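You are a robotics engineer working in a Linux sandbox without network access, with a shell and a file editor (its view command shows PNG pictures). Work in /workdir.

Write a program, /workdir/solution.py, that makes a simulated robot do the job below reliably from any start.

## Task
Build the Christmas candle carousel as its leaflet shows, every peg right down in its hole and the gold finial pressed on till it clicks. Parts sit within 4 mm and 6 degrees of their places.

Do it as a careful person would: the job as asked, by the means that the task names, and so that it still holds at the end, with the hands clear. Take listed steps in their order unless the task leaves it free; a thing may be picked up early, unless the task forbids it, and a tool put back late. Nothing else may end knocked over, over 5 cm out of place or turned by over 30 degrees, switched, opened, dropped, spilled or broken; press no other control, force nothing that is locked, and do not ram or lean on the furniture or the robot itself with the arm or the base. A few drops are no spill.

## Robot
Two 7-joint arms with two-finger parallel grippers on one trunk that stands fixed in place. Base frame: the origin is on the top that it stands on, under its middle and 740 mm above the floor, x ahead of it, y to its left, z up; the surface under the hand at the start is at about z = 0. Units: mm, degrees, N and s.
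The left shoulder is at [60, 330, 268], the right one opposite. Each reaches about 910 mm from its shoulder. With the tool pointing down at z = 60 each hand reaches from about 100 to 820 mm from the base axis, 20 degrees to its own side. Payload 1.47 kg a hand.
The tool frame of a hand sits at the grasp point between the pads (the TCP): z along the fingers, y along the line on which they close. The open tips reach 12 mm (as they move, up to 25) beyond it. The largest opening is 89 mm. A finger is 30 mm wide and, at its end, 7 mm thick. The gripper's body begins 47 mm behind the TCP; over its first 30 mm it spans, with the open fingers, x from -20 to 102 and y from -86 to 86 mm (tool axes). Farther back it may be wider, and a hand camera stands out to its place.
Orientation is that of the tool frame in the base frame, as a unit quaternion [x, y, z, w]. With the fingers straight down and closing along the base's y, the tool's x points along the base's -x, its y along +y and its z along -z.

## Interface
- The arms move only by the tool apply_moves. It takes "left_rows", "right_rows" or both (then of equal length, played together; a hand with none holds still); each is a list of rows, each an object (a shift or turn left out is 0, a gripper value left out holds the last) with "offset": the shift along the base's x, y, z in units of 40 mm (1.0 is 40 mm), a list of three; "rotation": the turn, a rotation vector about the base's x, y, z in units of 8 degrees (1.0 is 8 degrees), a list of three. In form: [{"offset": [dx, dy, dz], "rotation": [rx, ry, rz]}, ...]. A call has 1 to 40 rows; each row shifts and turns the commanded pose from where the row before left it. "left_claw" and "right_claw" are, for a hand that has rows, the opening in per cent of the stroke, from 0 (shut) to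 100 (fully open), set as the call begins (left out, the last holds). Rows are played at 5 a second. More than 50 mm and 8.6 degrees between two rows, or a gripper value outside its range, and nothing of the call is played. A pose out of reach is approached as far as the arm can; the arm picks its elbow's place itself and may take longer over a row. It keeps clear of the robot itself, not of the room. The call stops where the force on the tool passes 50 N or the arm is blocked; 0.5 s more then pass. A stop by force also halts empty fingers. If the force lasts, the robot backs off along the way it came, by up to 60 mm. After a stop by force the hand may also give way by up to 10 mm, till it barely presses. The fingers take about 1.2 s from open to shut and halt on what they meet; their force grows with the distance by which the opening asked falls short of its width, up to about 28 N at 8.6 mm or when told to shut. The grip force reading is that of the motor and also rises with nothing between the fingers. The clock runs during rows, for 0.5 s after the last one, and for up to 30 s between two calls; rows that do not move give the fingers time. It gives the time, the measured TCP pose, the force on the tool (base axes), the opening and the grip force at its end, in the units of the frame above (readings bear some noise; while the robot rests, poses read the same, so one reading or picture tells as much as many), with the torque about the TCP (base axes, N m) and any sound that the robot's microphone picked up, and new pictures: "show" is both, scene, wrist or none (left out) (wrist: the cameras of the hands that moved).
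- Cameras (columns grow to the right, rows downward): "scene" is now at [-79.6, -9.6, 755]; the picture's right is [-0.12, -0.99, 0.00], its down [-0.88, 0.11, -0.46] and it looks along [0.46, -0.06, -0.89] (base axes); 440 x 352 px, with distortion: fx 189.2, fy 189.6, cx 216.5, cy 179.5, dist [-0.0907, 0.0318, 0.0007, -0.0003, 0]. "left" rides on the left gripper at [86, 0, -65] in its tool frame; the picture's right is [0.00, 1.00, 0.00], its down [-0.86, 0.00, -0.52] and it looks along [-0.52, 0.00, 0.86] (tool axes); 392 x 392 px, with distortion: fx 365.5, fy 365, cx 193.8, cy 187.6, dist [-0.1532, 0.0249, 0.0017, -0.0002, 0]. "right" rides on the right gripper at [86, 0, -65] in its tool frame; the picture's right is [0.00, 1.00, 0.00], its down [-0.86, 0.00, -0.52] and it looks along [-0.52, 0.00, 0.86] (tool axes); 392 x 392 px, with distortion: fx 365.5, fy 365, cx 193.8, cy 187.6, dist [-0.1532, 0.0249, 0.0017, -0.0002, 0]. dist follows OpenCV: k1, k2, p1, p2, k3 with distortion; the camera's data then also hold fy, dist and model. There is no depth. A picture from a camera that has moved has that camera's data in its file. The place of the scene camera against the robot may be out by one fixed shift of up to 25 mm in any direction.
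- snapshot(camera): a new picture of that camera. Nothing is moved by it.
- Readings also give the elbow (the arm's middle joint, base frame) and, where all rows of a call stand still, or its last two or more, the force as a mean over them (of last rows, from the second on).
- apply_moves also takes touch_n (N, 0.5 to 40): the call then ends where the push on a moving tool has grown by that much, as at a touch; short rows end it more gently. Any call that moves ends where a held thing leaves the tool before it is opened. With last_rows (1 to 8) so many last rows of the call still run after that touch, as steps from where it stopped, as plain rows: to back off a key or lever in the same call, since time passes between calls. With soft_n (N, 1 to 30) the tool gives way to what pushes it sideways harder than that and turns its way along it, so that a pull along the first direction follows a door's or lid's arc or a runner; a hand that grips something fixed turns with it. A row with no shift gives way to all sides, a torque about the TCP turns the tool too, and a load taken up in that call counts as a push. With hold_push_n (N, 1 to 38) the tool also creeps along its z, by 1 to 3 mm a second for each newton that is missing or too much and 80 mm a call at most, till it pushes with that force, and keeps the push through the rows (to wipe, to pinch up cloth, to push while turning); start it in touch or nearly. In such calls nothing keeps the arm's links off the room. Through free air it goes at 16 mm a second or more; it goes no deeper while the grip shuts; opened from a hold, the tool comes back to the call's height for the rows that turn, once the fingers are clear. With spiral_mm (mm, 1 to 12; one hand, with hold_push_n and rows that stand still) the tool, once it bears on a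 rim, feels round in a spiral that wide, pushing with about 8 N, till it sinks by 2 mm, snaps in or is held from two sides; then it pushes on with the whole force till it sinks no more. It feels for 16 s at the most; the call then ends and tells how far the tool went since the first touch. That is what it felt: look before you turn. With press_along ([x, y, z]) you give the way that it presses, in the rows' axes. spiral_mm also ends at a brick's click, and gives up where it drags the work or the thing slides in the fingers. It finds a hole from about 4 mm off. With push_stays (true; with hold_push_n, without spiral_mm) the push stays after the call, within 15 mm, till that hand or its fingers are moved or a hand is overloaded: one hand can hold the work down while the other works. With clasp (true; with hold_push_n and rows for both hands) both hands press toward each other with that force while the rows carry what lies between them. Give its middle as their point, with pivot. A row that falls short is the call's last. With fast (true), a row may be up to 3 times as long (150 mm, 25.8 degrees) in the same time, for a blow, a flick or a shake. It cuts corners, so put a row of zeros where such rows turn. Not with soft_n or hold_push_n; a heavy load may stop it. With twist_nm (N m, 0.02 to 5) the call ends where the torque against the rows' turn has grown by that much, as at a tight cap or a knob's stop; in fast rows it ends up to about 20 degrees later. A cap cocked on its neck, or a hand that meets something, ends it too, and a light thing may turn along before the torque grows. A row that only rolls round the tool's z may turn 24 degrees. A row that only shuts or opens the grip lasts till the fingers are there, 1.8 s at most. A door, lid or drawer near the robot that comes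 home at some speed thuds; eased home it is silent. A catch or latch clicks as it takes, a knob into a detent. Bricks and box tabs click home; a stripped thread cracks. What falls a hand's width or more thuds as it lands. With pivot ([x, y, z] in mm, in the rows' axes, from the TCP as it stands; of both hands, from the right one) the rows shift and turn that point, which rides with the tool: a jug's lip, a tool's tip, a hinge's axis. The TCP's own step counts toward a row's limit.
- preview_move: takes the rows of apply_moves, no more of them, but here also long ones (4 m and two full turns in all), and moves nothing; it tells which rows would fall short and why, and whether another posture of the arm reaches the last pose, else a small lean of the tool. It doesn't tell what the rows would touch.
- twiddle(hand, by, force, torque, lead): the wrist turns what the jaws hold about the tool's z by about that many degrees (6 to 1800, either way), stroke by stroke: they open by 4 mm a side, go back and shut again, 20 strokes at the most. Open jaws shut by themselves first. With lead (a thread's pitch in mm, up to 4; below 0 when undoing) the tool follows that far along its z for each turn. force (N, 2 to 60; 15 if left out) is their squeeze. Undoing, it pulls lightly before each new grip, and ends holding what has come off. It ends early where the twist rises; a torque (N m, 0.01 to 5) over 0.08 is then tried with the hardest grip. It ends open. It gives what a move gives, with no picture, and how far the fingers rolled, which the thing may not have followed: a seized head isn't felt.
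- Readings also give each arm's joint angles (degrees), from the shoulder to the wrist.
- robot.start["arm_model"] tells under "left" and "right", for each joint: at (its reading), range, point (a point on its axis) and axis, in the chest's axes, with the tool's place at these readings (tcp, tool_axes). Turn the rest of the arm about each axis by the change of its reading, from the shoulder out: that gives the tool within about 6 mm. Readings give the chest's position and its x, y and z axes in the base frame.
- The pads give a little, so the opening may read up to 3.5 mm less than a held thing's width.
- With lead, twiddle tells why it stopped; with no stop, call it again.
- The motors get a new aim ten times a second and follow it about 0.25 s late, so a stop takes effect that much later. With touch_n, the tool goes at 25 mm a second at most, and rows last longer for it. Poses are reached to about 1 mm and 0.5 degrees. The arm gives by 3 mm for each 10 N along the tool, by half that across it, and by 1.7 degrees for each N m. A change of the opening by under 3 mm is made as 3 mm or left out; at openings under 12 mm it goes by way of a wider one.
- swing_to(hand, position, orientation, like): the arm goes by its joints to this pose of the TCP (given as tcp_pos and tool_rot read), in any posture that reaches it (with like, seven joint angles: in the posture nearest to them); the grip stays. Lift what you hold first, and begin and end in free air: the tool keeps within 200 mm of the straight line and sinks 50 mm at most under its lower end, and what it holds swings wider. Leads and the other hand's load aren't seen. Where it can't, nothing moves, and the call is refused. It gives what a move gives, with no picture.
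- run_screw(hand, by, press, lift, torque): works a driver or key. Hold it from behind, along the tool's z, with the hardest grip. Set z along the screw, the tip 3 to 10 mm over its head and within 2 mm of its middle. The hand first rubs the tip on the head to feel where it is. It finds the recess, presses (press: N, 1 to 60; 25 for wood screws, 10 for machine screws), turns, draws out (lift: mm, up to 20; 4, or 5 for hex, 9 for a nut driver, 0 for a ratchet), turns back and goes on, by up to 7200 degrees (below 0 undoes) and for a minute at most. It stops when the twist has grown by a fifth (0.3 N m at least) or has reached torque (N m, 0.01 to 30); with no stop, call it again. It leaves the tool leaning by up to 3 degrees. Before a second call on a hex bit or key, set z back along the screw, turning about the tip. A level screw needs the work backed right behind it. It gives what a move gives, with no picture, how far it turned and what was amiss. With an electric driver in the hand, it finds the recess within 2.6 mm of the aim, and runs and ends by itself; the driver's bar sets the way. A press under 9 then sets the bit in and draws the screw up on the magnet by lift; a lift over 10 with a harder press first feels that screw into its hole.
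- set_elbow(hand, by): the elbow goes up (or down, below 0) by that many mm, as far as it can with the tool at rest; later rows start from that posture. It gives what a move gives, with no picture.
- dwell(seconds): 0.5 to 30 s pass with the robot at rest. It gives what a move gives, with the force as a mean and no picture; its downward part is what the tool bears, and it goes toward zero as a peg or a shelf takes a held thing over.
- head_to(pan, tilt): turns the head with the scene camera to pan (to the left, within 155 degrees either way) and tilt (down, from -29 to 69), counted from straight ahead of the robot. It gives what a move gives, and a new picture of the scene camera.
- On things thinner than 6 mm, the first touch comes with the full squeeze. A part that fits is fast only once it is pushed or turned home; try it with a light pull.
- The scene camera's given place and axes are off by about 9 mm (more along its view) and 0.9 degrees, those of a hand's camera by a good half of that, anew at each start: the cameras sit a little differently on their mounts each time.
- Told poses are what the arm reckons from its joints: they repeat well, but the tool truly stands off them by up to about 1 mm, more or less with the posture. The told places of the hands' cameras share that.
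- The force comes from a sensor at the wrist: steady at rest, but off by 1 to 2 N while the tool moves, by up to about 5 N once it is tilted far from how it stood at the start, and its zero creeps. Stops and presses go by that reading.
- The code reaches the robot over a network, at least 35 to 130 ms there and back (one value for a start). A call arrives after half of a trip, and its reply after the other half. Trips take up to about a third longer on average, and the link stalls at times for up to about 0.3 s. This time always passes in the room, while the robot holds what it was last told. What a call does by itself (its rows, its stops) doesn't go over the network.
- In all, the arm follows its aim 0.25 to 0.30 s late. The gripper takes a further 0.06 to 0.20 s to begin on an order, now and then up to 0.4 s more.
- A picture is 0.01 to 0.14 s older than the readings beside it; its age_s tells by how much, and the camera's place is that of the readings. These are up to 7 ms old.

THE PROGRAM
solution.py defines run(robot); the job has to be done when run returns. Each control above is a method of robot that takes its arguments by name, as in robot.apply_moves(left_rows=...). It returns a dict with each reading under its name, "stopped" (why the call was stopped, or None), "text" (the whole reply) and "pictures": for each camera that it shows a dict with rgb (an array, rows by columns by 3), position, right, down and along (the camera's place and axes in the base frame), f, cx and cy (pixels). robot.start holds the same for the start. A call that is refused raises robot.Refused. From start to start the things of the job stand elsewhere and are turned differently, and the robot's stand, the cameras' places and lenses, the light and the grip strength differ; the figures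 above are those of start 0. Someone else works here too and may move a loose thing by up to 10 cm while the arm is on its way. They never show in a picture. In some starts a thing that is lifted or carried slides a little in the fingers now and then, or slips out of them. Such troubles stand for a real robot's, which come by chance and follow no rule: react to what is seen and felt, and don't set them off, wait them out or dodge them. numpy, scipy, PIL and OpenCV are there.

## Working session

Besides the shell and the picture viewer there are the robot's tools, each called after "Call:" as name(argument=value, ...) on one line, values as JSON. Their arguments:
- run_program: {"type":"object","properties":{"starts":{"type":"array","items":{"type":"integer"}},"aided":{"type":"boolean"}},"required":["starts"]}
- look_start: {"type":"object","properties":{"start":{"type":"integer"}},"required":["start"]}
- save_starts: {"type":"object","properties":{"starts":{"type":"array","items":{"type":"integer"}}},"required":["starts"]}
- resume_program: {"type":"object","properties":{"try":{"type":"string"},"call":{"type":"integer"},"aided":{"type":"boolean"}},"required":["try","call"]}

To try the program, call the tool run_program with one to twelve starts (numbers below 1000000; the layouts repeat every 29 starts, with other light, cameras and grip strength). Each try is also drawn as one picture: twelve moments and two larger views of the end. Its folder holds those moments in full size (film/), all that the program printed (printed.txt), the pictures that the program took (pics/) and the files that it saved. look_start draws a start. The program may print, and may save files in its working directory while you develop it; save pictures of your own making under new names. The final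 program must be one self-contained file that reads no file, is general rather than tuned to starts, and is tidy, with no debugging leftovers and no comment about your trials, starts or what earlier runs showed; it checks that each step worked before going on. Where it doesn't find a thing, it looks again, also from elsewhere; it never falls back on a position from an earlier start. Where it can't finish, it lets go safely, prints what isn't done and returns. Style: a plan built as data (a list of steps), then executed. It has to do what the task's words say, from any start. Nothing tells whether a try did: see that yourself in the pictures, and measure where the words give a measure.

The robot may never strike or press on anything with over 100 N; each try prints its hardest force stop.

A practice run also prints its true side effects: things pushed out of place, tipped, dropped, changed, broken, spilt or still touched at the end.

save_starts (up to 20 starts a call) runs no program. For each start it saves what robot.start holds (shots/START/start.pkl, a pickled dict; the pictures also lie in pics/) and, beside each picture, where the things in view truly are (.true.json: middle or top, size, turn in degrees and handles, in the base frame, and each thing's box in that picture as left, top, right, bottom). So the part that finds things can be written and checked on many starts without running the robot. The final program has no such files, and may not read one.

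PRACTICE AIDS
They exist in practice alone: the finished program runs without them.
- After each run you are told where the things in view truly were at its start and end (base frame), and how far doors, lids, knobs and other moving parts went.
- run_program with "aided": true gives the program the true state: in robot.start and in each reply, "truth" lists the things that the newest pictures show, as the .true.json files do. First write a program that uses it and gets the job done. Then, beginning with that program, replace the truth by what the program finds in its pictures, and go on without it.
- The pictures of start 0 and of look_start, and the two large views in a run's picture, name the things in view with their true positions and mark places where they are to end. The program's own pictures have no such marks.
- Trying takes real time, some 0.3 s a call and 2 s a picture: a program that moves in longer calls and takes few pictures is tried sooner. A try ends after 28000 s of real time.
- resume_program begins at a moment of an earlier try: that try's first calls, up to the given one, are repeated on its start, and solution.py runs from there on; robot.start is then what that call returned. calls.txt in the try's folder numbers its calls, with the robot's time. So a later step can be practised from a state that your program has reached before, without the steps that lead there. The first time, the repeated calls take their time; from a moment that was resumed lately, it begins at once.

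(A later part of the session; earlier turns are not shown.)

```bash
cd /workdir && cat mk.sh && wc -l src/*.py dev/*.py
```

```text
## Run 014
Press from above works (snap at 14-25 N); 'held thing left the tool' stop after it is benign. resume_program replay is slow (25 min) and NOT faithful (dev/mkres.py builds a resumed solution).
Once in ~130 insertions the scene jumped at first contact (crown: pillar out, candle thrown, base moved 4 mm) -> need audit + repair.
Controller refused ("would meet the robot's body") with my own-arm gaps at 18 (wrist balls) / 30 (hand).
#!/bin/bash
# ./mk.sh [dev extras...]
cd /workdir; cat src/*.py "$@" > solution.py; python3 -m py_compile solution.py && wc -l solution.py
    99 src/10_math.py
   262 src/20_shapes.py
    32 src/25_plan.py
   260 src/30_vision.py
   202 src/35_finding.py
   141 src/40_bench.py
   101 src/50_chain.py
   153 src/60_arm.py
   125 src/65_space.py
   159 src/70_grasps.py
   178 src/75_crew.py
   326 src/80_builder.py
    27 dev/c1.py
    16 dev/c2.py
    29 dev/c3.py
     4 dev/c4.py
    20 dev/c5.py
     5 dev/c6.py
    71 dev/common.py
    18 dev/d1.py
    11 dev/d2.py
    11 dev/e1.py
    28 dev/e2.py
    40 dev/e3.py
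    36 dev/e4.py
    43 dev/e5.py
    57 dev/e6.py
    37 dev/e7.py
    32 dev/e8.py
     9 dev/ed.py
   122 dev/fit0.py
    12 dev/k1.py
    20 dev/k2.py
    34 dev/k3.py
     6 dev/k4.py
    55 dev/lib0.py
    12 dev/lk.py
    31 dev/mkres.py
    12 dev/mont.py
    15 dev/s1.py
    32 dev/shapefit.py
    12 dev/slides.py
    14 dev/t1.py
    24 dev/t2.py
    10 dev/t3.py
     4 dev/t4.py
    13 dev/t5.py
    14 dev/t6.py
     8 dev/t7.py
     8 dev/t8.py
     7 dev/t9.py
    92 dev/trace.py
    11 dev/v1.py
    14 dev/v2.py
    11 dev/v3.py
    14 dev/v4.py
    25 dev/v5.py
    24 dev/v6.py
    24 dev/v7.py
    17 dev/v8.py
    22 dev/v9.py
  3251 total
```

```bash
cd /workdir && cat src/10_math.py src/20_shapes.py src/25_plan.py
```

```text
"""Builds the candle carousel in the order of its leaflet.

Poses are 4x4 matrices in the base frame; lengths are in mm and angles in degrees.
"""
from dataclasses import dataclass
from functools import cached_property, lru_cache
from itertools import product

import cv2
import numpy as np
from scipy.optimize import least_squares
from scipy.spatial import ConvexHull, cKDTree
from scipy.spatial.transform import Rotation

HANDS = ("left", "right")
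OTHER = {"left": "right", "right": "left"}
SIDE = {"left": 1.0, "right": -1.0}
UP = np.array([0.0, 0.0, 1.0])
inv = np.linalg.inv
norm = np.linalg.norm


# ---------------------------------------------------------------- poses

def pose(position=(0, 0, 0), axes=None):
    result = np.eye(4)
    result[:3, 3] = position
    if axes is not None:
        result[:3, :3] = axes
    return result


def shift(x=0.0, y=0.0, z=0.0):
    return pose((x, y, z))


def turn(axis, degrees):
    i, j = {"x": (1, 2), "y": (2, 0), "z": (0, 1)}[axis]
    c, s = np.cos(np.radians(degrees)), np.sin(np.radians(degrees))
    result = np.eye(4)
    result[[i, i, j, j], [i, j, i, j]] = c, -s, s, c
    return result


def motion(six):
    """The pose of a shift and a rotation vector."""
    return pose(six[:3], Rotation.from_rotvec(six[3:6], degrees=True).as_matrix())


def rotvec(axes):
    return Rotation.from_matrix(axes[:3, :3]).as_rotvec(degrees=True)


def moved(frame, points):
    return np.asarray(points, float) @ frame[:3, :3].T + frame[:3, 3]


def apart(a, b):
    """Distance and angle between two poses."""
    cosine = ((a[:3, :3] * b[:3, :3]).sum() - 1) / 2
    return norm(a[:3, 3] - b[:3, 3]), np.degrees(np.arccos(np.clip(cosine, -1, 1)))


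def angle_between(a, b):
    return np.degrees(np.arccos(np.clip(unit(a) @ unit(b), -1, 1)))


def unit(vectors):
    return vectors / (norm(vectors, axis=-1, keepdims=True) + 1e-12)


def wrap(degrees, period=360):
    return (degrees + period / 2) % period - period / 2


def bearing(vector):
    return np.degrees(np.arctan2(vector[1], vector[0]))


def polar(radius, degrees):
    return radius * np.array([np.cos(np.radians(degrees)), np.sin(np.radians(degrees))])


def line(start, end, step=45.0, step_angle=8.0):
    """Poses in even steps from start (left out) to end."""
    distance, angle = apart(start, end)
    count = int(max(1, np.ceil(distance / step), np.ceil(angle / step_angle)))
    whole = difference(start, end)
    return [nudged(start, whole * k / count) for k in range(1, count + 1)]


def difference(start, end):
    """The shift and the rotation vector that lead from one pose to another."""
    return np.r_[end[:3, 3] - start[:3, 3], rotvec(end @ inv(start))]


def nudged(frame, six):
    """The frame shifted, and turned about its own origin, in the axes that it is given in."""
    return pose(frame[:3, 3] + six[:3], motion(six)[:3, :3] @ frame[:3, :3])


# ---------------------------------------------------------------- shapes

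def circle(radius, centre=(0, 0), corners=24):
    angles = np.arange(corners) * 2 * np.pi / corners
    return centre + radius * np.c_[np.cos(angles), np.sin(angles)]


def oblong(x0, x1, y0, y1):
    return np.array([(x0, y0), (x1, y0), (x1, y1), (x0, y1)], float)


def rounded(centres, radius):
    points = np.vstack([circle(radius, centre) for centre in centres])
    return points[ConvexHull(points).vertices]


def prism(flat, *levels):
    return np.vstack([np.c_[flat, np.full(len(flat), float(z))] for z in levels])


def box(x0, x1, y0, y1, z0, z1):
    return prism(oblong(x0, x1, y0, y1), z0, z1)


def lathe(*profile, corners=24):
    """A convex body of revolution from (height, radius) pairs."""
    return np.vstack([prism(circle(radius, corners=corners), z) for z, radius in profile])


class Solid:
    """A convex piece of a thing."""

    def __init__(self, colour, points):
        hull = ConvexHull(points)
        self.colour = colour
        self.points = points[hull.vertices]
        self.triangles = points[hull.simplices]
        self.planes = np.unique(hull.equations.round(4), axis=0)
        self.bounds = np.array([points.min(0), points.max(0)])
        self.centre = self.bounds.mean(0)
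        self.radius = norm(points - self.centre, axis=1).max()

    def surface(self, step):
        """Points all over the surface, about a step apart."""
        found = [self.points]
        for a, b, c in self.triangles:
            u, v = (np.linspace(0, 1, int(2 * norm(end - a) / step) + 2) for end in (b, c))
            u, v = (grid.reshape(-1, 1) for grid in np.meshgrid(u, v))
            found.append(a + u * (b - a) + np.minimum(v, 1 - u) * (c - a))
        found = np.vstack(found)
        found = found[np.argsort(-norm((found - self.centre) / np.ptp(self.bounds, axis=0), axis=1))]
        return found[np.unique(np.round(found / step), axis=0, return_index=True)[1]]

    def depth_of(self, points):
        """How far the points lie outside; below zero inside."""
        return (points @ self.planes[:, :3].T + self.planes[:, 3]).max(1)

    def crossed(self, eye, points):
        """Which of the sight lines from the eye to the points pass through the piece."""
        start = self.planes[:, :3] @ eye + self.planes[:, 3] + 0.25
        rate = (points - eye) @ self.planes[:, :3].T + 1e-9
        at = -start / rate
        return np.where(rate < 0, at, 0).max(1) < np.where(rate > 0, at, 1).min(1)


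@dataclass(eq=False)
class Mark:
    """A flat closed line on a face: the rim of a hole, or else of the face."""
    flat: np.ndarray
    level: float
    hole: bool = True
    facing: int = 1


class Shape:
    """A kind of thing, upright with its foot at the origin. It repeats every period degrees (0: round)."""

    def __init__(self, name, period, solids, marks=(), step=4.0):
        self.name, self.period, self.solids, self.marks, self.step = name, period, solids, marks, step
        self.colour = solids[0].colour
        self.points = np.vstack([solid.points for solid in solids])
        self.splits = np.cumsum([len(solid.points) for solid in solids])[:-1]
        self.centre = (self.points.min(0) + self.points.max(0)) / 2
        self.radius = norm(self.points - self.centre, axis=1).max()

    @cached_property
    def cloud(self):
        return np.vstack([solid.surface(self.step) for solid in self.solids])

    def standing(self, attitude):
        """The attitude, raised till the shape just touches the plane z = 0."""
        return shift(z=-moved(attitude, self.points)[:, 2].min()) @ attitude

    def resting(self, attitude, weight=None):
        """The pose on the plane z = 0 on the face that lies under the weight in this attitude."""
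        planes = ConvexHull(self.points).equations
        weight = self.centre if weight is None else np.array(weight)
        down = planes[np.argmax(planes[:, :3] @ attitude[2, :3] / (planes[:, :3] @ weight + planes[:, 3])), :3]
        settle = Rotation.align_vectors([-UP], [attitude[:3, :3] @ down])[0]
        return self.standing(pose(axes=settle.as_matrix()) @ attitude)


@dataclass(eq=False)
class Thing:
    shape: Shape
    pose: np.ndarray
    home: object = None
    merit: float = 0.0

    @property
    def centre(self):
        return moved(self.pose, self.shape.centre)

    @property
    def cloud(self):
        return moved(self.pose, self.shape.cloud)

    @property
    def deck(self):
        """The height of the top of its main body."""
        return self.pose[2, 3] + self.shape.solids[0].bounds[1, 2]


PILLAR_HOLES = [polar(78, 90 + 120 * k) for k in range(3)]
CANDLE_CUPS = [polar(86, 30 + 120 * k) for k in range(3)]
FIGURE_HOLES = [polar(37.1, 30 + 120 * k) for k in range(3)]
VANE_HOLES = [turn("z", 60 * k) @ shift(21, 0, 24) for k in range(6)]
RACK_HOLES = [(-23, 54 * k - 135) for k in range(6)]
SQUARE = oblong(-4.5, 4.5, -4.5, 4.5)
HEXAGON = rounded([polar(98.6, 30 + 60 * k) for k in range(6)], 12.4)
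TRIANGLE = rounded(PILLAR_HOLES, 14.7)
BLADE = np.vstack([[(31.5, 7.2), (31.5, -7.2)], rounded([(92, -15.4), (92, 15.4)], 8)])
PEG = Solid("wood", lathe((0, 3), (2, 3.7), (10, 3.7)))


def block(name, top, height, holes):
    marks = [Mark(top, height, hole=False)] + [Mark(hole, height) for hole in holes]
    return Shape(name, 360, [Solid("pine", prism(top, 0, height))], marks, step=6)


BASE = Shape(
    "base", 120,
    [Solid("walnut", prism(HEXAGON, 0, 26)),
     Solid("gold", lathe((26, 16), (30, 16))), Solid("gold", lathe((30, 4.5), (38.5, 4.5), (41, 2.5)))],
    [Mark(HEXAGON, 26, hole=False)] + [Mark(circle(5.7, hole), 26) for hole in PILLAR_HOLES]
    + [Mark(circle(7.9, cup), 26.6) for cup in CANDLE_CUPS]
    + [Mark(circle(16.5, cup, 36), 26.6, hole=False) for cup in CANDLE_CUPS], step=6)
TURNTABLE = Shape(
    "turntable", 120,
    [Solid("wood", lathe((0, 55), (11.7, 55), corners=48)), Solid("wood", lathe((11.7, 13), (34, 13)))],
    [Mark(circle(55, corners=48), 11.7, hole=False), Mark(circle(13), 34, hole=False), Mark(circle(8.1), 34)]
    + [Mark(circle(4.2, hole), 11.7) for hole in FIGURE_HOLES] + [Mark(circle(6), 0, facing=-1)])
TREE = Shape(
    "fir tree", 0,
    [Solid("green", lathe((15.6, 13.9), (26, 13.8), (34, 8.7))), Solid("green", lathe((34, 11.9), (46.7, 6.3))),
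     Solid("green", lathe((46.7, 8.9), (64, 0.6))), Solid("green", lathe((10, 7.7), (15.6, 7.7))), PEG])
TOADSTOOL = Shape(
    "toadstool", 0,
    [Solid("red", lathe((29.7, 14.7), (37, 14.7), (42, 13), (46, 10.5), (48.8, 5.6), (50, 1))),
     Solid("white", lathe((10, 8.9), (29.7, 6.9))), PEG])
PILLAR = Shape(
    "pillar", 0,
    [Solid("red", lathe((32, 7.7), (108, 7.7))),
     Solid("red", lathe((12.8, 8.7), (26.6, 8.7), (30, 6.5))), Solid("red", lathe((30, 6.5), (32, 8.8), (38, 7.5))),
     Solid("red", lathe((111, 6.5), (115.4, 8.7), (128.5, 8.7))), Solid("red", lathe((103, 7.5), (108.7, 8.8), (111, 6.5))),
     Solid("red", lathe((0, 2.1), (4.6, 4.5), (12.8, 4.5))), Solid("red", lathe((128.5, 4.8), (138, 4.8), (143, 1.9)))])
CANDLE = Shape("candle", 0, [Solid("white", lathe((0, 5), (2.5, 7), (72, 7), (80, 1.9)))])
CROWN = Shape(
    "crown", 120,
    [Solid("walnut", prism(TRIANGLE, 0, 9.8)), Solid("walnut", lathe((9.8, 14.8), (26, 14.8)))],
    [Mark(TRIANGLE, 9.8, hole=False), Mark(circle(14.8), 26, hole=False), Mark(circle(8.7), 26)]
    + [Mark(circle(5.8, hole), 9.8) for hole in PILLAR_HOLES]
    + [Mark(circle(6.5, hole), 0, facing=-1) for hole in PILLAR_HOLES + [(0, 0)]], step=5)
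SPINDLE = Shape(
    "spindle", 0,
    [Solid("wood", lathe((0, 3), (4.4, 5.9), (144.3, 5.9))), Solid("wood", lathe((144.3, 3.9), (175, 3.9), (178, 2.2)))])
HUB = Shape(
    "hub", 60, [Solid("red", lathe((0, 28.9), (24, 28.9), corners=36))],
    [Mark(circle(28.9, corners=36), 24, hole=False), Mark(circle(4.6), 24), Mark(circle(5.5), 0, facing=-1)]
    + [Mark(moved(hole, prism(SQUARE, 0))[:, :2], 24) for hole in VANE_HOLES])
FINIAL = Shape(
    "finial", 0,
    [Solid("gold", lathe((16, 4.1), (19, 8.4), (22.5, 10.1), (26, 10.4), (30, 9.2), (33.5, 6.5), (37.5, 2.1))),
     Solid("gold", lathe((0, 8.2), (11, 8.2), (16, 4.1))), Solid("gold", lathe((37.5, 2.1), (46.6, 0.7)))], step=3)
VANE = Shape(
    "vane", 360,
    [Solid("wood", moved(shift(z=9.3) @ turn("x", 28), prism(BLADE, -1.1, 1.1))),
     Solid("wood", box(-6.2, 31.5, -6, 6, 0, 13.2)), Solid("wood", box(-4, 4, -4, 4, -17.5, 0))], step=3)
STAND = block("stand", rounded(oblong(-151, 151, -46, 46), 4), 20, [circle(5, (x, -26)) for x in (-125, -75, -25)])
RACK = block("vane rack", rounded(oblong(-32, 32, -151, 151), 4), 25.6, [SQUARE + hole for hole in RACK_HOLES])
LEAFLET = Shape(
    "leaflet", 360,
    [Solid("paper", np.array([(x, y, z) for x, z in ((0, 0), (106, 290), (180, 0)) for y in (-210.0, 210.0)]))], step=10)
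POST = Shape(
    "post", 360,
    [Solid("black", lathe((0, 50), (85, 50))), Solid("black", box(-130, 72, -32, 32, 80, 100)),
     Solid("black", np.vstack([prism(circle(26, (-10, 0)), 95), prism(circle(26, (-160, 0)), 720)])),
     Solid("black", box(-200, -50, -70, 70, 700, 860))], step=12)
COLUMN = Shape("column", 0, [Solid("white", lathe((0, 57), (240, 57))), Solid("white", lathe((0, 70), (18, 70)))], step=10)
BEYOND = Shape("what lies beyond the mat", 360, [Solid("black", box(0, 150, -900, 900, 0, 300))], step=25)

STORED = {PILLAR: (STAND, [shift(x, 26, 7.2) for x in (-105, -35, 35)]),
          CANDLE: (STAND, [shift(x, -26, 6) for x in (25, 75, 125)]),
          SPINDLE: (STAND, [shift(105, 26, 6)]),
          VANE: (RACK, [shift(*hole, 26) for hole in RACK_HOLES])}


# ---------------------------------------------------------------- the gripper, in its tool frame

STROKE = 89.0
DOWN = turn("y", 180)
CAMERA = shift(86.5, 0, -64.5) @ turn("y", -31.1) @ turn("z", 90)


def fingertip(opening):
    """How far the tips reach beyond the TCP; the fingers ride on swinging links."""
    return np.sqrt(55 ** 2 - (opening / 2 - 10) ** 2) - 30


def finger_boxes(opening):
    """Pad and backing of both fingers, each as its lowest and highest corner."""
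    half, tip = opening / 2, fingertip(opening)
    one = np.array([[(-16, half, tip - 40), (16, half + 6.5, tip)],
                    [(-10, half + 6.5, tip - 54), (10, half + 14, tip - 8)]])
    return np.vstack([one, np.sort(one * (1, -1, 1), axis=1)])


def gripper_boxes(narrow, wide):
    """The room that the gripper takes while its opening goes from narrow to wide."""
    ends = np.array([finger_boxes(narrow), finger_boxes(wide)])
    half, tip = wide / 2, fingertip(narrow)
    links = np.array([[(-15, narrow / 2 + 3, -80), (15, half + 22, tip - 40)],
                      [(-12, half + 22, -80), (12, half + 34, tip - 50)],
                      [(-8, half + 34, -90), (8, 56 + 0.36 * wide, tip - 58)]])
    body = np.array([[(-29, -53, -85), (29, 53, -47)], [(-38, -52, -155), (38, 52, -85)],
                     [(77, -16, -99), (110, 16, -64)], [(38, -8, -126), (84, 8, -86)]])
    return np.vstack([np.stack([ends[:, :, 0].min(0), ends[:, :, 1].max(0)], axis=1),
                      links, np.sort(links * (1, -1, 1), axis=1), body])


@lru_cache(maxsize=None)
def fingers(opening):
    return Shape("fingers", 360, [Solid("black", box(*corners.T.ravel())) for corners in finger_boxes(opening)], step=20)


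@lru_cache(maxsize=None)
def gripper(opening):
    solids = [Solid("black", box(*corners.T.ravel())) for corners in gripper_boxes(opening, opening)]
    return Shape("gripper", 360, solids, step=12)


def box_corners(boxes):
    return np.array([corner for low, high in boxes for corner in product(*zip(low, high))])


def box_distance(boxes, points):
    """Distance of each point from each box, as boxes by points; below zero inside."""
    beyond = np.abs(points - boxes.mean(1)[:, None]) - (boxes[:, 1] - boxes[:, 0])[:, None] / 2
    outside = np.maximum(beyond, 0)
    return np.sqrt(np.einsum("bpi,bpi->bp", outside, outside)) + np.minimum(beyond.max(2), 0)


# ---------------------------------------------------------------- the plan

@dataclass(eq=False)
class Step:
    """So many parts go into seats, given in the parent's frame.

    A part begins to engage at the entry height over its seat. The guides are measured to tell where the seat is.
    """
    count: int
    shape: Shape
    parent: Shape
    seats: list
    entry: float
    guides: tuple
    clicks: bool = False


FIGURE_SEATS = [shift(*hole, 2) for hole in FIGURE_HOLES]
PLAN = [
    Step(1, TURNTABLE, BASE, [shift(z=30)], 11, (BASE,)),
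    Step(2, TREE, TURNTABLE, FIGURE_SEATS, 10, (TURNTABLE,)),
    Step(1, TOADSTOOL, TURNTABLE, FIGURE_SEATS, 10, (TURNTABLE,)),
    Step(3, PILLAR, BASE, [shift(*hole, 12.8) for hole in PILLAR_HOLES], 13, (BASE,)),
    Step(3, CANDLE, BASE, [shift(*cup, 11.2) for cup in CANDLE_CUPS], 15.4, (BASE,)),
    Step(1, CROWN, BASE, [shift(z=141.2)], 14.5, (BASE, PILLAR)),
    Step(1, SPINDLE, CROWN, [shift(z=-95)], 121, (CROWN,)),
    Step(1, HUB, SPINDLE, [shift(z=143.8)], 34, (CROWN, SPINDLE)),
    Step(1, FINIAL, HUB, [shift(z=24)], 10, (SPINDLE, HUB), clicks=True),
    Step(6, VANE, HUB, VANE_HOLES, 17.5, (HUB,)),
]
```

```bash
cd /workdir && cat src/30_vision.py src/35_finding.py
```

```text
# ---------------------------------------------------------------- pictures

OPPONENT = np.array([(0.3, 0.3, 0.3), (1.0, -1.0, 0.0), (0.0, 0.7, -0.7)], np.float32)


class Camera:
    """A pinhole camera at a told pose. The mount corrects that pose; the things in front ride with the hand."""

    def __init__(self, told, mount=np.eye(4), in_front=(), focal=365.0, size=(392, 392)):
        self.told, self.mount, self.in_front = told, mount, list(in_front)
        self.focal, self.size, self.middle = focal, np.array(size), np.array(size) / 2
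        self.valid = np.pad(np.ones(self.size[::-1] - 2, bool), 1)

    @property
    def pose(self):
        return self.told @ self.mount

    def pixels(self, points, frame=np.eye(4)):
        seen = moved(inv(self.pose) @ frame, points)
        return seen[..., :2] / np.maximum(seen[..., 2:], 5) * self.focal + self.middle

    def point_at(self, pixel, height):
        """Where the sight line through a pixel meets a level plane."""
        camera = self.pose
        ray = camera[:3, :3] @ np.r_[(pixel - self.middle) / self.focal, 1]
        return camera[:3, 3] + ray * (height - camera[2, 3]) / min(ray[2], -0.05)

    def scale_at(self, point):
        """Pixels for each mm."""
        return self.focal / max(moved(inv(self.pose), point)[2], 40)

    def shows(self, points, things):
        """Which points lie in the picture and are hidden by none of the things."""
        camera = self.pose
        column, row = np.clip(self.pixels(points).round().astype(int), 0, self.size - 1).T
        shown = self.valid[row, column] & ((points - camera[:3, 3]) @ camera[:3, 2] > 30)
        rays = unit(points - camera[:3, 3])
        for thing in [*things, *self.in_front]:
            towards = thing.centre - camera[:3, 3]
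            near = np.flatnonzero(shown & (towards @ towards - (rays @ towards) ** 2 < thing.shape.radius ** 2))
            if len(near):
                inside = inv(thing.pose)
                eye, ends = moved(inside, camera[:3, 3]), moved(inside, points[near])
                for solid in thing.shape.solids:
                    shown[near[solid.crossed(eye, ends)]] = False
        return shown

    def silhouettes(self, shape, frame):
        """For each solid, which of its points make its outline, and their pixels."""
        found = []
        for flat in np.split(self.pixels(shape.points, frame), shape.splits):
            corners = cv2.convexHull(flat.astype(np.float32), returnPoints=False)[:, 0]
            found.append((corners, flat[corners]))
        return found


class View(Camera):
    """A picture, straightened to that of a pinhole camera."""

    def __init__(self, picture, mount, in_front=(), tint=None):
        rgb = np.asarray(picture["rgb"], np.float32)
        axes = Rotation.from_matrix(np.array([picture[key] for key in ("right", "down", "along")]).T).as_matrix()
        super().__init__(pose(picture["position"], axes), mount, in_front, picture["f"], np.add(rgb.shape[1::-1], 48))
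        lens = np.array([(self.focal, 0, picture["cx"]), (0, picture.get("fy", self.focal), picture["cy"]), (0, 0, 1)])
        pinhole = np.array([(self.focal, 0, self.middle[0]), (0, self.focal, self.middle[1]), (0, 0, 1)])
        columns, rows = cv2.initUndistortRectifyMap(
            lens, np.array(picture.get("dist", np.zeros(5)), float), None, pinhole, self.size, cv2.CV_32FC1)
        self.image = cv2.remap(rgb, columns, rows, cv2.INTER_CUBIC, borderMode=cv2.BORDER_REPLICATE)
        self.valid &= (columns > 3) & (columns < rgb.shape[1] - 4) & (rows > 3) & (rows < rgb.shape[0] - 4)
        self.tint = mat_tint(self) if tint is None else tint


def sampled(image, pixels):
    pixels = np.float32(pixels)
    return cv2.remap(image, pixels[..., 0], pixels[..., 1], cv2.INTER_LINEAR, borderMode=cv2.BORDER_REPLICATE)


def outward(loop):
    """The outward normals of a closed line's sides."""
    sides = np.roll(loop, -1, axis=0) - loop
    normals = unit(sides[:, ::-1] * (1, -1))
    return normals * np.sign((normals * (loop - loop.mean(0))).sum())


def along_loop(view, frame, loop, spacing):
    """Points of a closed line at even steps in the picture, and its outward normals there."""
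    flat = view.pixels(loop, frame)
    lengths = norm(np.roll(flat, -1, axis=0) - flat, axis=1) + 1e-9
    starts = np.r_[0, np.cumsum(lengths)]
    count = int(np.clip(starts[-1] / spacing, 8, 160))
    at = (np.arange(count) + 0.5) * starts[-1] / count
    side = np.searchsorted(starts, at) - 1
    share = ((at - starts[side]) / lengths[side])[:, None]
    return moved(frame, loop[side] * (1 - share) + np.roll(loop, -1, axis=0)[side] * share), outward(flat)[side]


def outline(view, shape, frame, others):
    """Where the picture should show edges of the thing: points in space and normals in the picture."""
    points, normals = [], []
    eye = moved(inv(frame), view.pose[:3, 3])
    for mark in shape.marks:
        if (eye[2] - mark.level) * mark.facing > 0.2 * norm(eye):
            at, away = along_loop(view, frame, prism(mark.flat, mark.level), 1.5 if mark.hole else 3.0)
            points.append(at)
            normals.append(-away if mark.hole else away)
    marked = cKDTree(view.pixels(np.vstack(points))) if points else None
    silhouettes = view.silhouettes(shape, frame)
    sides = [(outward(flat), flat) for _, flat in silhouettes]
    for solid, (corners, _) in zip(shape.solids, silhouettes):
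        at, away = along_loop(view, frame, solid.points[corners], 2.5)
        flat = view.pixels(at)
        keep = marked.query(flat)[0] > 4 if marked else np.ones(len(at), bool)
        for neighbour, (facing, corner) in zip(shape.solids, sides):
            if neighbour is not solid and neighbour.colour == solid.colour:
                keep &= ((flat + away) @ facing.T - (facing * corner).sum(1)).max(1) > 0.5
        points.append(at[keep])
        normals.append(away[keep])
    points, normals = np.vstack(points), np.vstack(normals)
    keep = view.shows(points, [Thing(shape, frame), *others])
    return points[keep], normals[keep]


class Trace:
    """A thing's outline in a camera, and by how many pixels it moves as the thing moves about the hinge."""

    def __init__(self, camera, thing, others, hinge):
        points, self.normals = outline(camera, thing.shape, thing.pose, others)
        seen = moved(inv(camera.pose), points)
        pull = np.c_[self.normals, -(self.normals * seen[:, :2]).sum(1) / seen[:, 2]] * camera.focal / seen[:, 2:]
        pull = pull @ camera.pose[:3, :3].T @ hinge[:3, :3]
        self.pixels, self.count = camera.pixels(points), len(points)
        self.slope = np.c_[pull, np.radians(np.cross(moved(inv(hinge), points), pull)), np.ones(self.count)]
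        self.slack = 0.7 + 0.25 * camera.focal / seen[:, 2]
        self.weight = 60 / max(self.count, 60)

    @property
    def information(self):
        return (self.slope.T * self.weight / self.slack ** 2) @ self.slope


def doubt(traces):
    """The variance that a fit to all these traces would leave in the place and the lean of their thing."""
    variance = np.diag(inv(np.diag([0.1] * 6 + [10]) + sum(trace.information for trace in traces)))
    return variance @ (1, 1, 0.5, 0.1, 0.1, 0, 0)


class Edges(Trace):
    """The edges that a picture has across the outline, as far out as the thing's spread may carry it."""

    def __init__(self, view, thing, others, hinge, spread, least):
        super().__init__(view, thing, others, hinge)
        if self.count < 8:
            return
        self.reach = np.ceil(np.clip(2.2 * norm(self.slope[:, :6] * spread, axis=1).max(), least, 60))
        steps = np.arange(-self.reach - 1, self.reach + 1.1, 0.5)
        across = self.pixels[:, None] + self.normals[:, None] * steps[:, None]
        tangents = (self.normals[:, ::-1] * (1, -1))[:, None]
        before, middle, after = (sampled(view.image, across + k * tangents) @ OPPONENT.T for k in (-1, 0, 1))
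        mean = (before + middle + after) / 3
        step, sideways = norm(mean[:, 4:] - mean[:, :-4], axis=2), norm((after - before)[:, 2:-2], axis=2)
        peak = np.pad((step[:, 1:-1] > step[:, :-2]) & (step[:, 1:-1] >= step[:, 2:]), ((0, 0), (1, 1)))
        self.merit = peak * step ** 2 / (step ** 2 + sideways ** 2 + 5.0 ** 2)
        lower, higher = np.roll(step, 1, axis=1), np.roll(step, -1, axis=1)
        self.offset = steps[2:-2] + peak * 0.25 * (lower - higher) / np.minimum(lower - 2 * step + higher, -1e-6)

    def votes(self, changes, blur):
        """How much edge the outline would lie on after each of these small changes of the pose."""
        width = 2 * blur
        spread = cv2.GaussianBlur(np.float32(self.merit), (int(3 * width) * 2 + 1, 1), width) * 2.5 * width
        index = np.clip(np.round(2 * (changes @ self.slope[:, :6].T + self.reach)), 0, 4 * self.reach).astype(int)
        return np.minimum(spread, 1)[np.arange(self.count), index].sum(1) * self.weight

    def nearest(self, change, width):
        """For each point, the likeliest edge's offset and how well it agrees."""
        miss = (self.offset - (self.slope @ change)[:, None]) / (width * self.slack[:, None])
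        agreement = self.merit * np.exp(-0.5 * miss ** 2)
        best = np.arange(self.count), agreement.argmax(1)
        return self.offset[best], agreement[best]


def correction(things, views, spread, others, hinge):
    """The common motion that lays the outlines of the things best on the pictures' edges.

    The spread tells how far they may shift along and turn about the axes of the hinge.
    """
    others = [other for other in others if other not in things]
    spread, total, result = np.array(spread, float), np.zeros(7), np.eye(4)
    stiffness = np.diag(1 / np.r_[spread, 0.3] ** 2)
    for share, width in ((1.0, 2.0), (0.0, 1.5), (0.0, 1.0)):
        pivot = hinge @ shift(*total[:3])
        group = [Thing(thing.shape, result @ thing.pose) for thing in things]
        seen = [Edges(view, one, others + [rest for rest in group if rest is not one], pivot, share * spread, 4 * width)
                for view in views for one in group]
        seen = [edges for edges in seen if edges.count >= 8]
        if not seen:
            break
        change = np.r_[likeliest(seen, spread) if share else np.zeros(6), total[6]]
        total[6] = 0
        for _ in range(4):
            left, right = stiffness.copy(), -stiffness @ total
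            for edges in seen:
                offset, agreement = edges.nearest(change, width)
                weighted = edges.slope.T * agreement * edges.weight / edges.slack ** 2
                left, right = left + weighted @ edges.slope, right + weighted @ offset
            change = np.linalg.solve(left, right)
        total += change
        result = pivot @ motion(change) @ inv(pivot) @ result
    return result


def likeliest(seen, spread):
    """The change within the spread that gathers the most votes, by sampling ever nearer to the best ones."""
    best, chance = np.zeros((1, 6)), np.random.default_rng(0)
    for scatter in (1.0, 0.4, 0.2):
        tries = np.vstack([best, chance.choice(best, 400) + chance.normal(size=(400, 6)) * spread * scatter])
        votes = sum(edges.votes(tries, max(1.0, edges.reach * scatter / 10)) for edges in seen)
        best = tries[np.argsort(0.3 * ((tries / spread) ** 2).sum(1) - votes)[:8]]
    return best[0]


def fitted(thing, views, spread, others=(), hinge=None):
    return correction([thing], views, spread, others, pose(thing.centre) if hinge is None else hinge) @ thing.pose


def edge_support(view, thing, others):
    """The share of the outline that lies on edges, give or take a pixel's slip, and how many points are in sight."""
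    edges = Edges(view, thing, [other for other in others if other is not thing], thing.pose, np.zeros(6), 5)
    if edges.count < 8:
        return 0.0, 0
    offset, agreement = edges.nearest(np.zeros(7), 1.5)
    weighted = edges.slope[:, :3].T * agreement * edges.weight
    slip = np.linalg.solve(weighted @ edges.slope[:, :3] + 2 * np.eye(3), weighted @ offset)
    return edges.nearest(np.r_[slip, np.zeros(4)], 1.0)[1].mean(), edges.count


def nearest_twin(shape, frame, reference):
    """Of the poses in which the shape looks the same, the one that is turned most like the reference."""
    relative = inv(frame) @ reference
    spin = bearing((relative[0, 0] + relative[1, 1], relative[1, 0] - relative[0, 1]))
    return frame @ turn("z", spin - wrap(spin, shape.period) if shape.period else spin)


def mount_from(views, sightings):
    """The camera mount by which the sightings of the base, one in each view, agree; and what they still miss by."""
    marks = prism(np.vstack([PILLAR_HOLES, CANDLE_CUPS, [(0, 0)]]), 26)
    sightings = [nearest_twin(BASE, sighting, sightings[0]) for sighting in sightings]
    seen = [(view, view.pixels(marks, at), view.shows(moved(at, marks), [])) for view, at in zip(views, sightings)]
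    level = shift(*sightings[0][:2, 3]) @ turn("z", bearing(sightings[0][:, 0]))
    prior = np.array([8, 8, 8, 1, 1, 1, 30, 30, 0.1, 0.1, 0.1, 10]) / 0.4

    def misses(unknown):
        mount, base = motion(unknown[:6]), nudged(level, unknown[6:])
        off = [(view.pixels(marks, view.pose @ inv(view.told @ mount) @ base) - pixels)[shown].ravel()
               for view, pixels, shown in seen]
        return np.concatenate(off + [unknown / prior])

    solved = least_squares(misses, np.zeros(12), loss="soft_l1")
    return motion(solved.x[:6]), np.median(np.abs(solved.fun))


# ---------------------------------------------------------------- finding things

# Ranges of log(red / green) and log(green / blue), counted from the mat's own.
COLOURS = {"walnut": ((0.2, 0.6), (-0.1, 0.22)), "wood": ((0.21, 0.5), (0.11, 0.55)),
           "pine": ((0.17, 0.38), (0.05, 0.3)), "red": ((0.6, 3.0), (-0.4, 0.4)),
           "gold": ((0.12, 0.8), (0.36, 3.0)), "green": ((-3.0, -0.2), (0.12, 3.0)),
           "white": ((0.08, 0.3), (-0.08, 0.18)), "paper": ((0.07, 0.9), (-0.15, 0.5))}
LIKELY, SURE, GOOD = 0.38, 0.5, 0.62


def chroma(view):
    logs = np.log(np.maximum(cv2.GaussianBlur(view.image, (0, 0), 0.8), 0) + 4)
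    return logs[..., :2] - logs[..., 1:]


def mat_tint(view):
    """The commonest greenish colour of the picture."""
    colours = chroma(view)[view.valid]
    counts, reds, blues = np.histogram2d(*colours.T, bins=30, range=((-0.32, -0.02), (0.0, 0.3)))
    row, column = np.unravel_index(cv2.GaussianBlur(counts, (0, 0), 1).argmax(), counts.shape)
    return np.median(colours[norm(colours - (reds[row], blues[column]), axis=1) < 0.05], axis=0)


@lru_cache(maxsize=48)
def coloured(view, colour):
    """From 0 to 1, how surely each pixel has the colour."""
    low, high = np.array(COLOURS[colour], np.float32).T
    relative = chroma(view) - view.tint
    inside = np.minimum(relative - low, high - relative).min(2)
    return np.float32(np.clip(0.5 + inside / 0.06, 0, 1) * (view.image.max(2) > 25))


def stencil(view, things, grown=0):
    mask = np.zeros(view.valid.shape, np.uint8)
    for thing in things:
        if moved(inv(view.pose), thing.centre)[2] > 30:
            for _, flat in view.silhouettes(thing.shape, thing.pose):
                cv2.fillConvexPoly(mask, flat.round().astype(np.int32), 1)
    return cv2.dilate(mask, np.ones((2 * grown + 1,) * 2)) > 0


def likeness(thing, views, others, trust=0.2):
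    """From 0 to 1, how well the views bear out that the thing is at its pose. Edges of a wrong colour count by trust."""
    others = [other for other in others if other is not thing]
    body = thing.shape.solids[0]
    core = moved(thing.pose, body.centre + np.vstack([(body.points - body.centre) * share for share in (0.4, 0.75)]))
    total = weight = 0.0
    for view in views:
        edges, count = edge_support(view, thing, others)
        if count:
            shown = core[view.shows(core, others)]
            colour = sampled(coloured(view, body.colour), view.pixels(shown)[None]).mean() if len(shown) else 0.5
            total, weight = total + count * edges * min(1.0, trust + 1.2 * colour), weight + count
    return total / max(weight, 20)


@lru_cache(maxsize=None)
def rests(shape):
    """The ways in which a shape comes to lie on a level top, with its middle over the origin."""
    if shape is VANE:
        found = [shape.resting(turn("x", roll), (42, 0, 7)) for roll in (-30, -85, 150)] + [shape.standing(np.eye(4))]
    elif shape in (PILLAR, CANDLE, SPINDLE):
        found = [shape.resting(turn("y", 90))]
    elif shape in (TREE, TOADSTOOL, FINIAL):
        found = [np.eye(4), shape.resting(turn("y", 90))]
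    else:
        found = [np.eye(4)]
    return [shift(*-moved(rest, shape.centre)[:2]) @ rest for rest in found]


def template(view, shape, frame, zoom, half):
    """A pattern that answers to the shape's edges in one layer and to its colour in the other."""
    middle = view.pixels(shape.centre, frame)
    mask = np.zeros((4 * half + 2,) * 2, np.uint8)
    for _, flat in view.silhouettes(shape, frame):
        cv2.fillConvexPoly(mask, np.int32(((flat - middle) * zoom + half + 0.25) * 32), 255, shift=4)
    mask = np.float32(cv2.resize(mask, None, fx=0.5, fy=0.5, interpolation=cv2.INTER_AREA)) / 255
    return np.dstack([mask / (np.hypot(*np.gradient(mask)).sum() + 1), 0.5 * mask / (mask.sum() + 1)])


def proposals(view, shape, height, allowed):
    """Resting poses at this height that match the allowed part of the picture, each with its merit."""
    member = coloured(view, shape.colour) * (allowed & view.valid)
    size = shape.radius * view.scale_at(view.point_at(view.middle, height))
    zoom = min(1.0, 24 / size)
    small = cv2.warpAffine(cv2.GaussianBlur(np.dstack([member * view.image.max(2), member]), (0, 0), 0.9 / zoom),
                           np.array([(zoom, 0, 0), (0, zoom, 0)]), np.int32(view.size * zoom))
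    down, right = np.gradient(small[..., 0])
    strength = np.hypot(down, right) + 6
    small[..., 0] = -np.gradient(down / strength, axis=0) - np.gradient(right / strength, axis=1)
    spots = np.argwhere(small[..., 1] > 0.5)[:, ::-1]
    cells, found = spots // 64 @ (1, 100), []
    for cell in np.unique(cells):
        group = spots[cells == cell]
        for rest in rests(shape) if len(group) > 5 else ():
            level = height + moved(rest, shape.centre)[2]
            place = view.point_at(group.mean(0) / zoom, level)
            half = int(min(1.3 * shape.radius * view.scale_at(place) * zoom, 70)) + 2
            low, high = group.min(0), group.max(0) + 2 * half + 1
            window = np.pad(small, ((half, half), (half, half), (0, 0)))[low[1]:high[1], low[0]:high[0]]
            for yaw in np.arange(0, max(shape.period if rest[2, 2] > 0.999 else 360, 1), 10):
                attitude = turn("z", yaw) @ rest
                pattern = template(view, shape, shift(*place[:2], height) @ attitude, zoom, half)
                _, merit, _, at = cv2.minMaxLoc(cv2.matchTemplate(window, pattern, cv2.TM_CCORR))
                found.append((merit, shift(*view.point_at((low + at) / zoom, level)[:2], height) @ attitude))
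    return found


def distinct(shape, ranked, count):
    """The best few poses that differ from each other, and no more than four at one place."""
    chosen = []
    for _, frame in sorted(ranked, key=lambda entry: -entry[0]):
        new = Thing(shape, frame)
        close = [old for old in chosen if norm(old.centre - new.centre) < 0.3 * shape.radius + 10]
        if len(close) < 4 and all(apart(nearest_twin(shape, frame, old.pose), old.pose)[1] > 15 for old in close):
            chosen.append(new)
            if len(chosen) == count:
                break
    return chosen


def overlapping(one, other):
    if norm(one.centre - other.centre) > one.shape.radius + other.shape.radius:
        return False
    points = moved(inv(other.pose), one.cloud[::3])
    depth = np.min([solid.depth_of(points) for solid in other.shape.solids], axis=0)
    return (depth < (6 if one.shape is other.shape else -3)).mean() > 0.35


def candidates(shape, views, known, count, within, supports=()):
    """Fitted guesses at things of a shape that lie on the mat or on the supports, at places that pass the test."""
    ranked = []
    for view, support in product(views, [None, *supports]):
        below = [support, support.home] if support else []
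        allowed = ~stencil(view, [thing for thing in known if thing not in below] + view.in_front, 2)
        if support:
            allowed &= stencil(view, [support], int(shape.radius * view.scale_at(support.centre)))
        for merit, frame in proposals(view, shape, support.deck if support else 0.0, allowed):
            centre = moved(frame, shape.centre)
            if merit > 0.4 and within(centre) and (not support or norm((support.cloud - centre)[:, :2], axis=1).min() < 15):
                ranked.append((merit, frame))
    things = distinct(shape, ranked, count)
    for thing in things:
        for share in (1.0, 1.0, 0.4):
            thing.pose = fitted(thing, views, share * looseness(thing, 2 + 0.05 * shape.radius), known)
    return things


def looseness(thing, sideways):
    """How far a loose thing may be from its pose: what stands on its foot neither tilts nor rises."""
    lean = 0.5 if thing.pose[2, 2] > 0.998 and thing.shape is not VANE else 6
    return np.array([sideways, sideways, min(lean, sideways), lean, lean, 5])


def best_spin(thing, views, known):
    """The pose of a round or many-sided thing, turned so that its holes fit."""
    tries = [Thing(thing.shape, thing.pose @ turn("z", spin)) for spin in range(0, thing.shape.period, 12)]
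    others = [other for other in known if other is not thing]
    for one in tries:
        one.pose = fitted(one, views, (1, 1, 0.3, 0.3, 0.3, 5), others, one.pose)
    return max(tries, key=lambda one: likeness(one, views, others)).pose


def double(thing, found, views):
    """Whether the pictures of things already found account for the thing."""
    masks = [(stencil(view, [thing]) & view.valid, stencil(view, found, 1)) for view in views]
    return sum((new & old).sum() for new, old in masks) > 0.75 * sum(new.sum() for new, _ in masks)


def best_of(things, views, known, count):
    """The guesses that the views bear out best and that leave each other room."""
    found = []
    for thing in things:
        thing.merit = likeness(thing, views, known)
    for thing in sorted(things, key=lambda one: -one.merit):
        if len(found) == count or thing.merit < LIKELY:
            break
        if not any(overlapping(thing, old) for old in known + found) and not double(thing, found, views):
            if thing.shape in (BASE, TURNTABLE, HUB):
                thing.pose = best_spin(thing, views, known)
            found.append(thing)
    return found


def holder_with_contents(shape, views, known, within):
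    """A holder and the things that stand in its holes. They tell which block it is and which way round it stands."""
    blocks = sorted(candidates(shape, views, known, 12, within), key=lambda one: -likeness(one, views, known))
    ways = []
    for place, half_turn in product(distinct(shape, [(-k, one.pose) for k, one in enumerate(blocks)], 4), (0, 180)):
        holder = Thing(shape, place.pose @ turn("z", half_turn))
        holder.pose = fitted(holder, views, (4, 4, 0.3, 0.3, 0.3, 1), known)
        things = [Thing(kind, holder.pose @ hole, holder)
                  for kind, (where, holes) in STORED.items() if where is shape for hole in holes]
        for thing in things:
            thing.pose = fitted(thing, views, (1.5, 1.5, 0.3, 1, 1, 3), known + [holder], thing.pose)
        things = [thing for thing in best_of(things, views, known + [holder], len(things)) if thing.merit > SURE]
        holder.merit = likeness(holder, views, known + things)
        if holder.merit > LIKELY:
            ways.append([holder] + things)
    return max(ways, key=lambda way: sum(thing.merit for thing in way), default=[])
```

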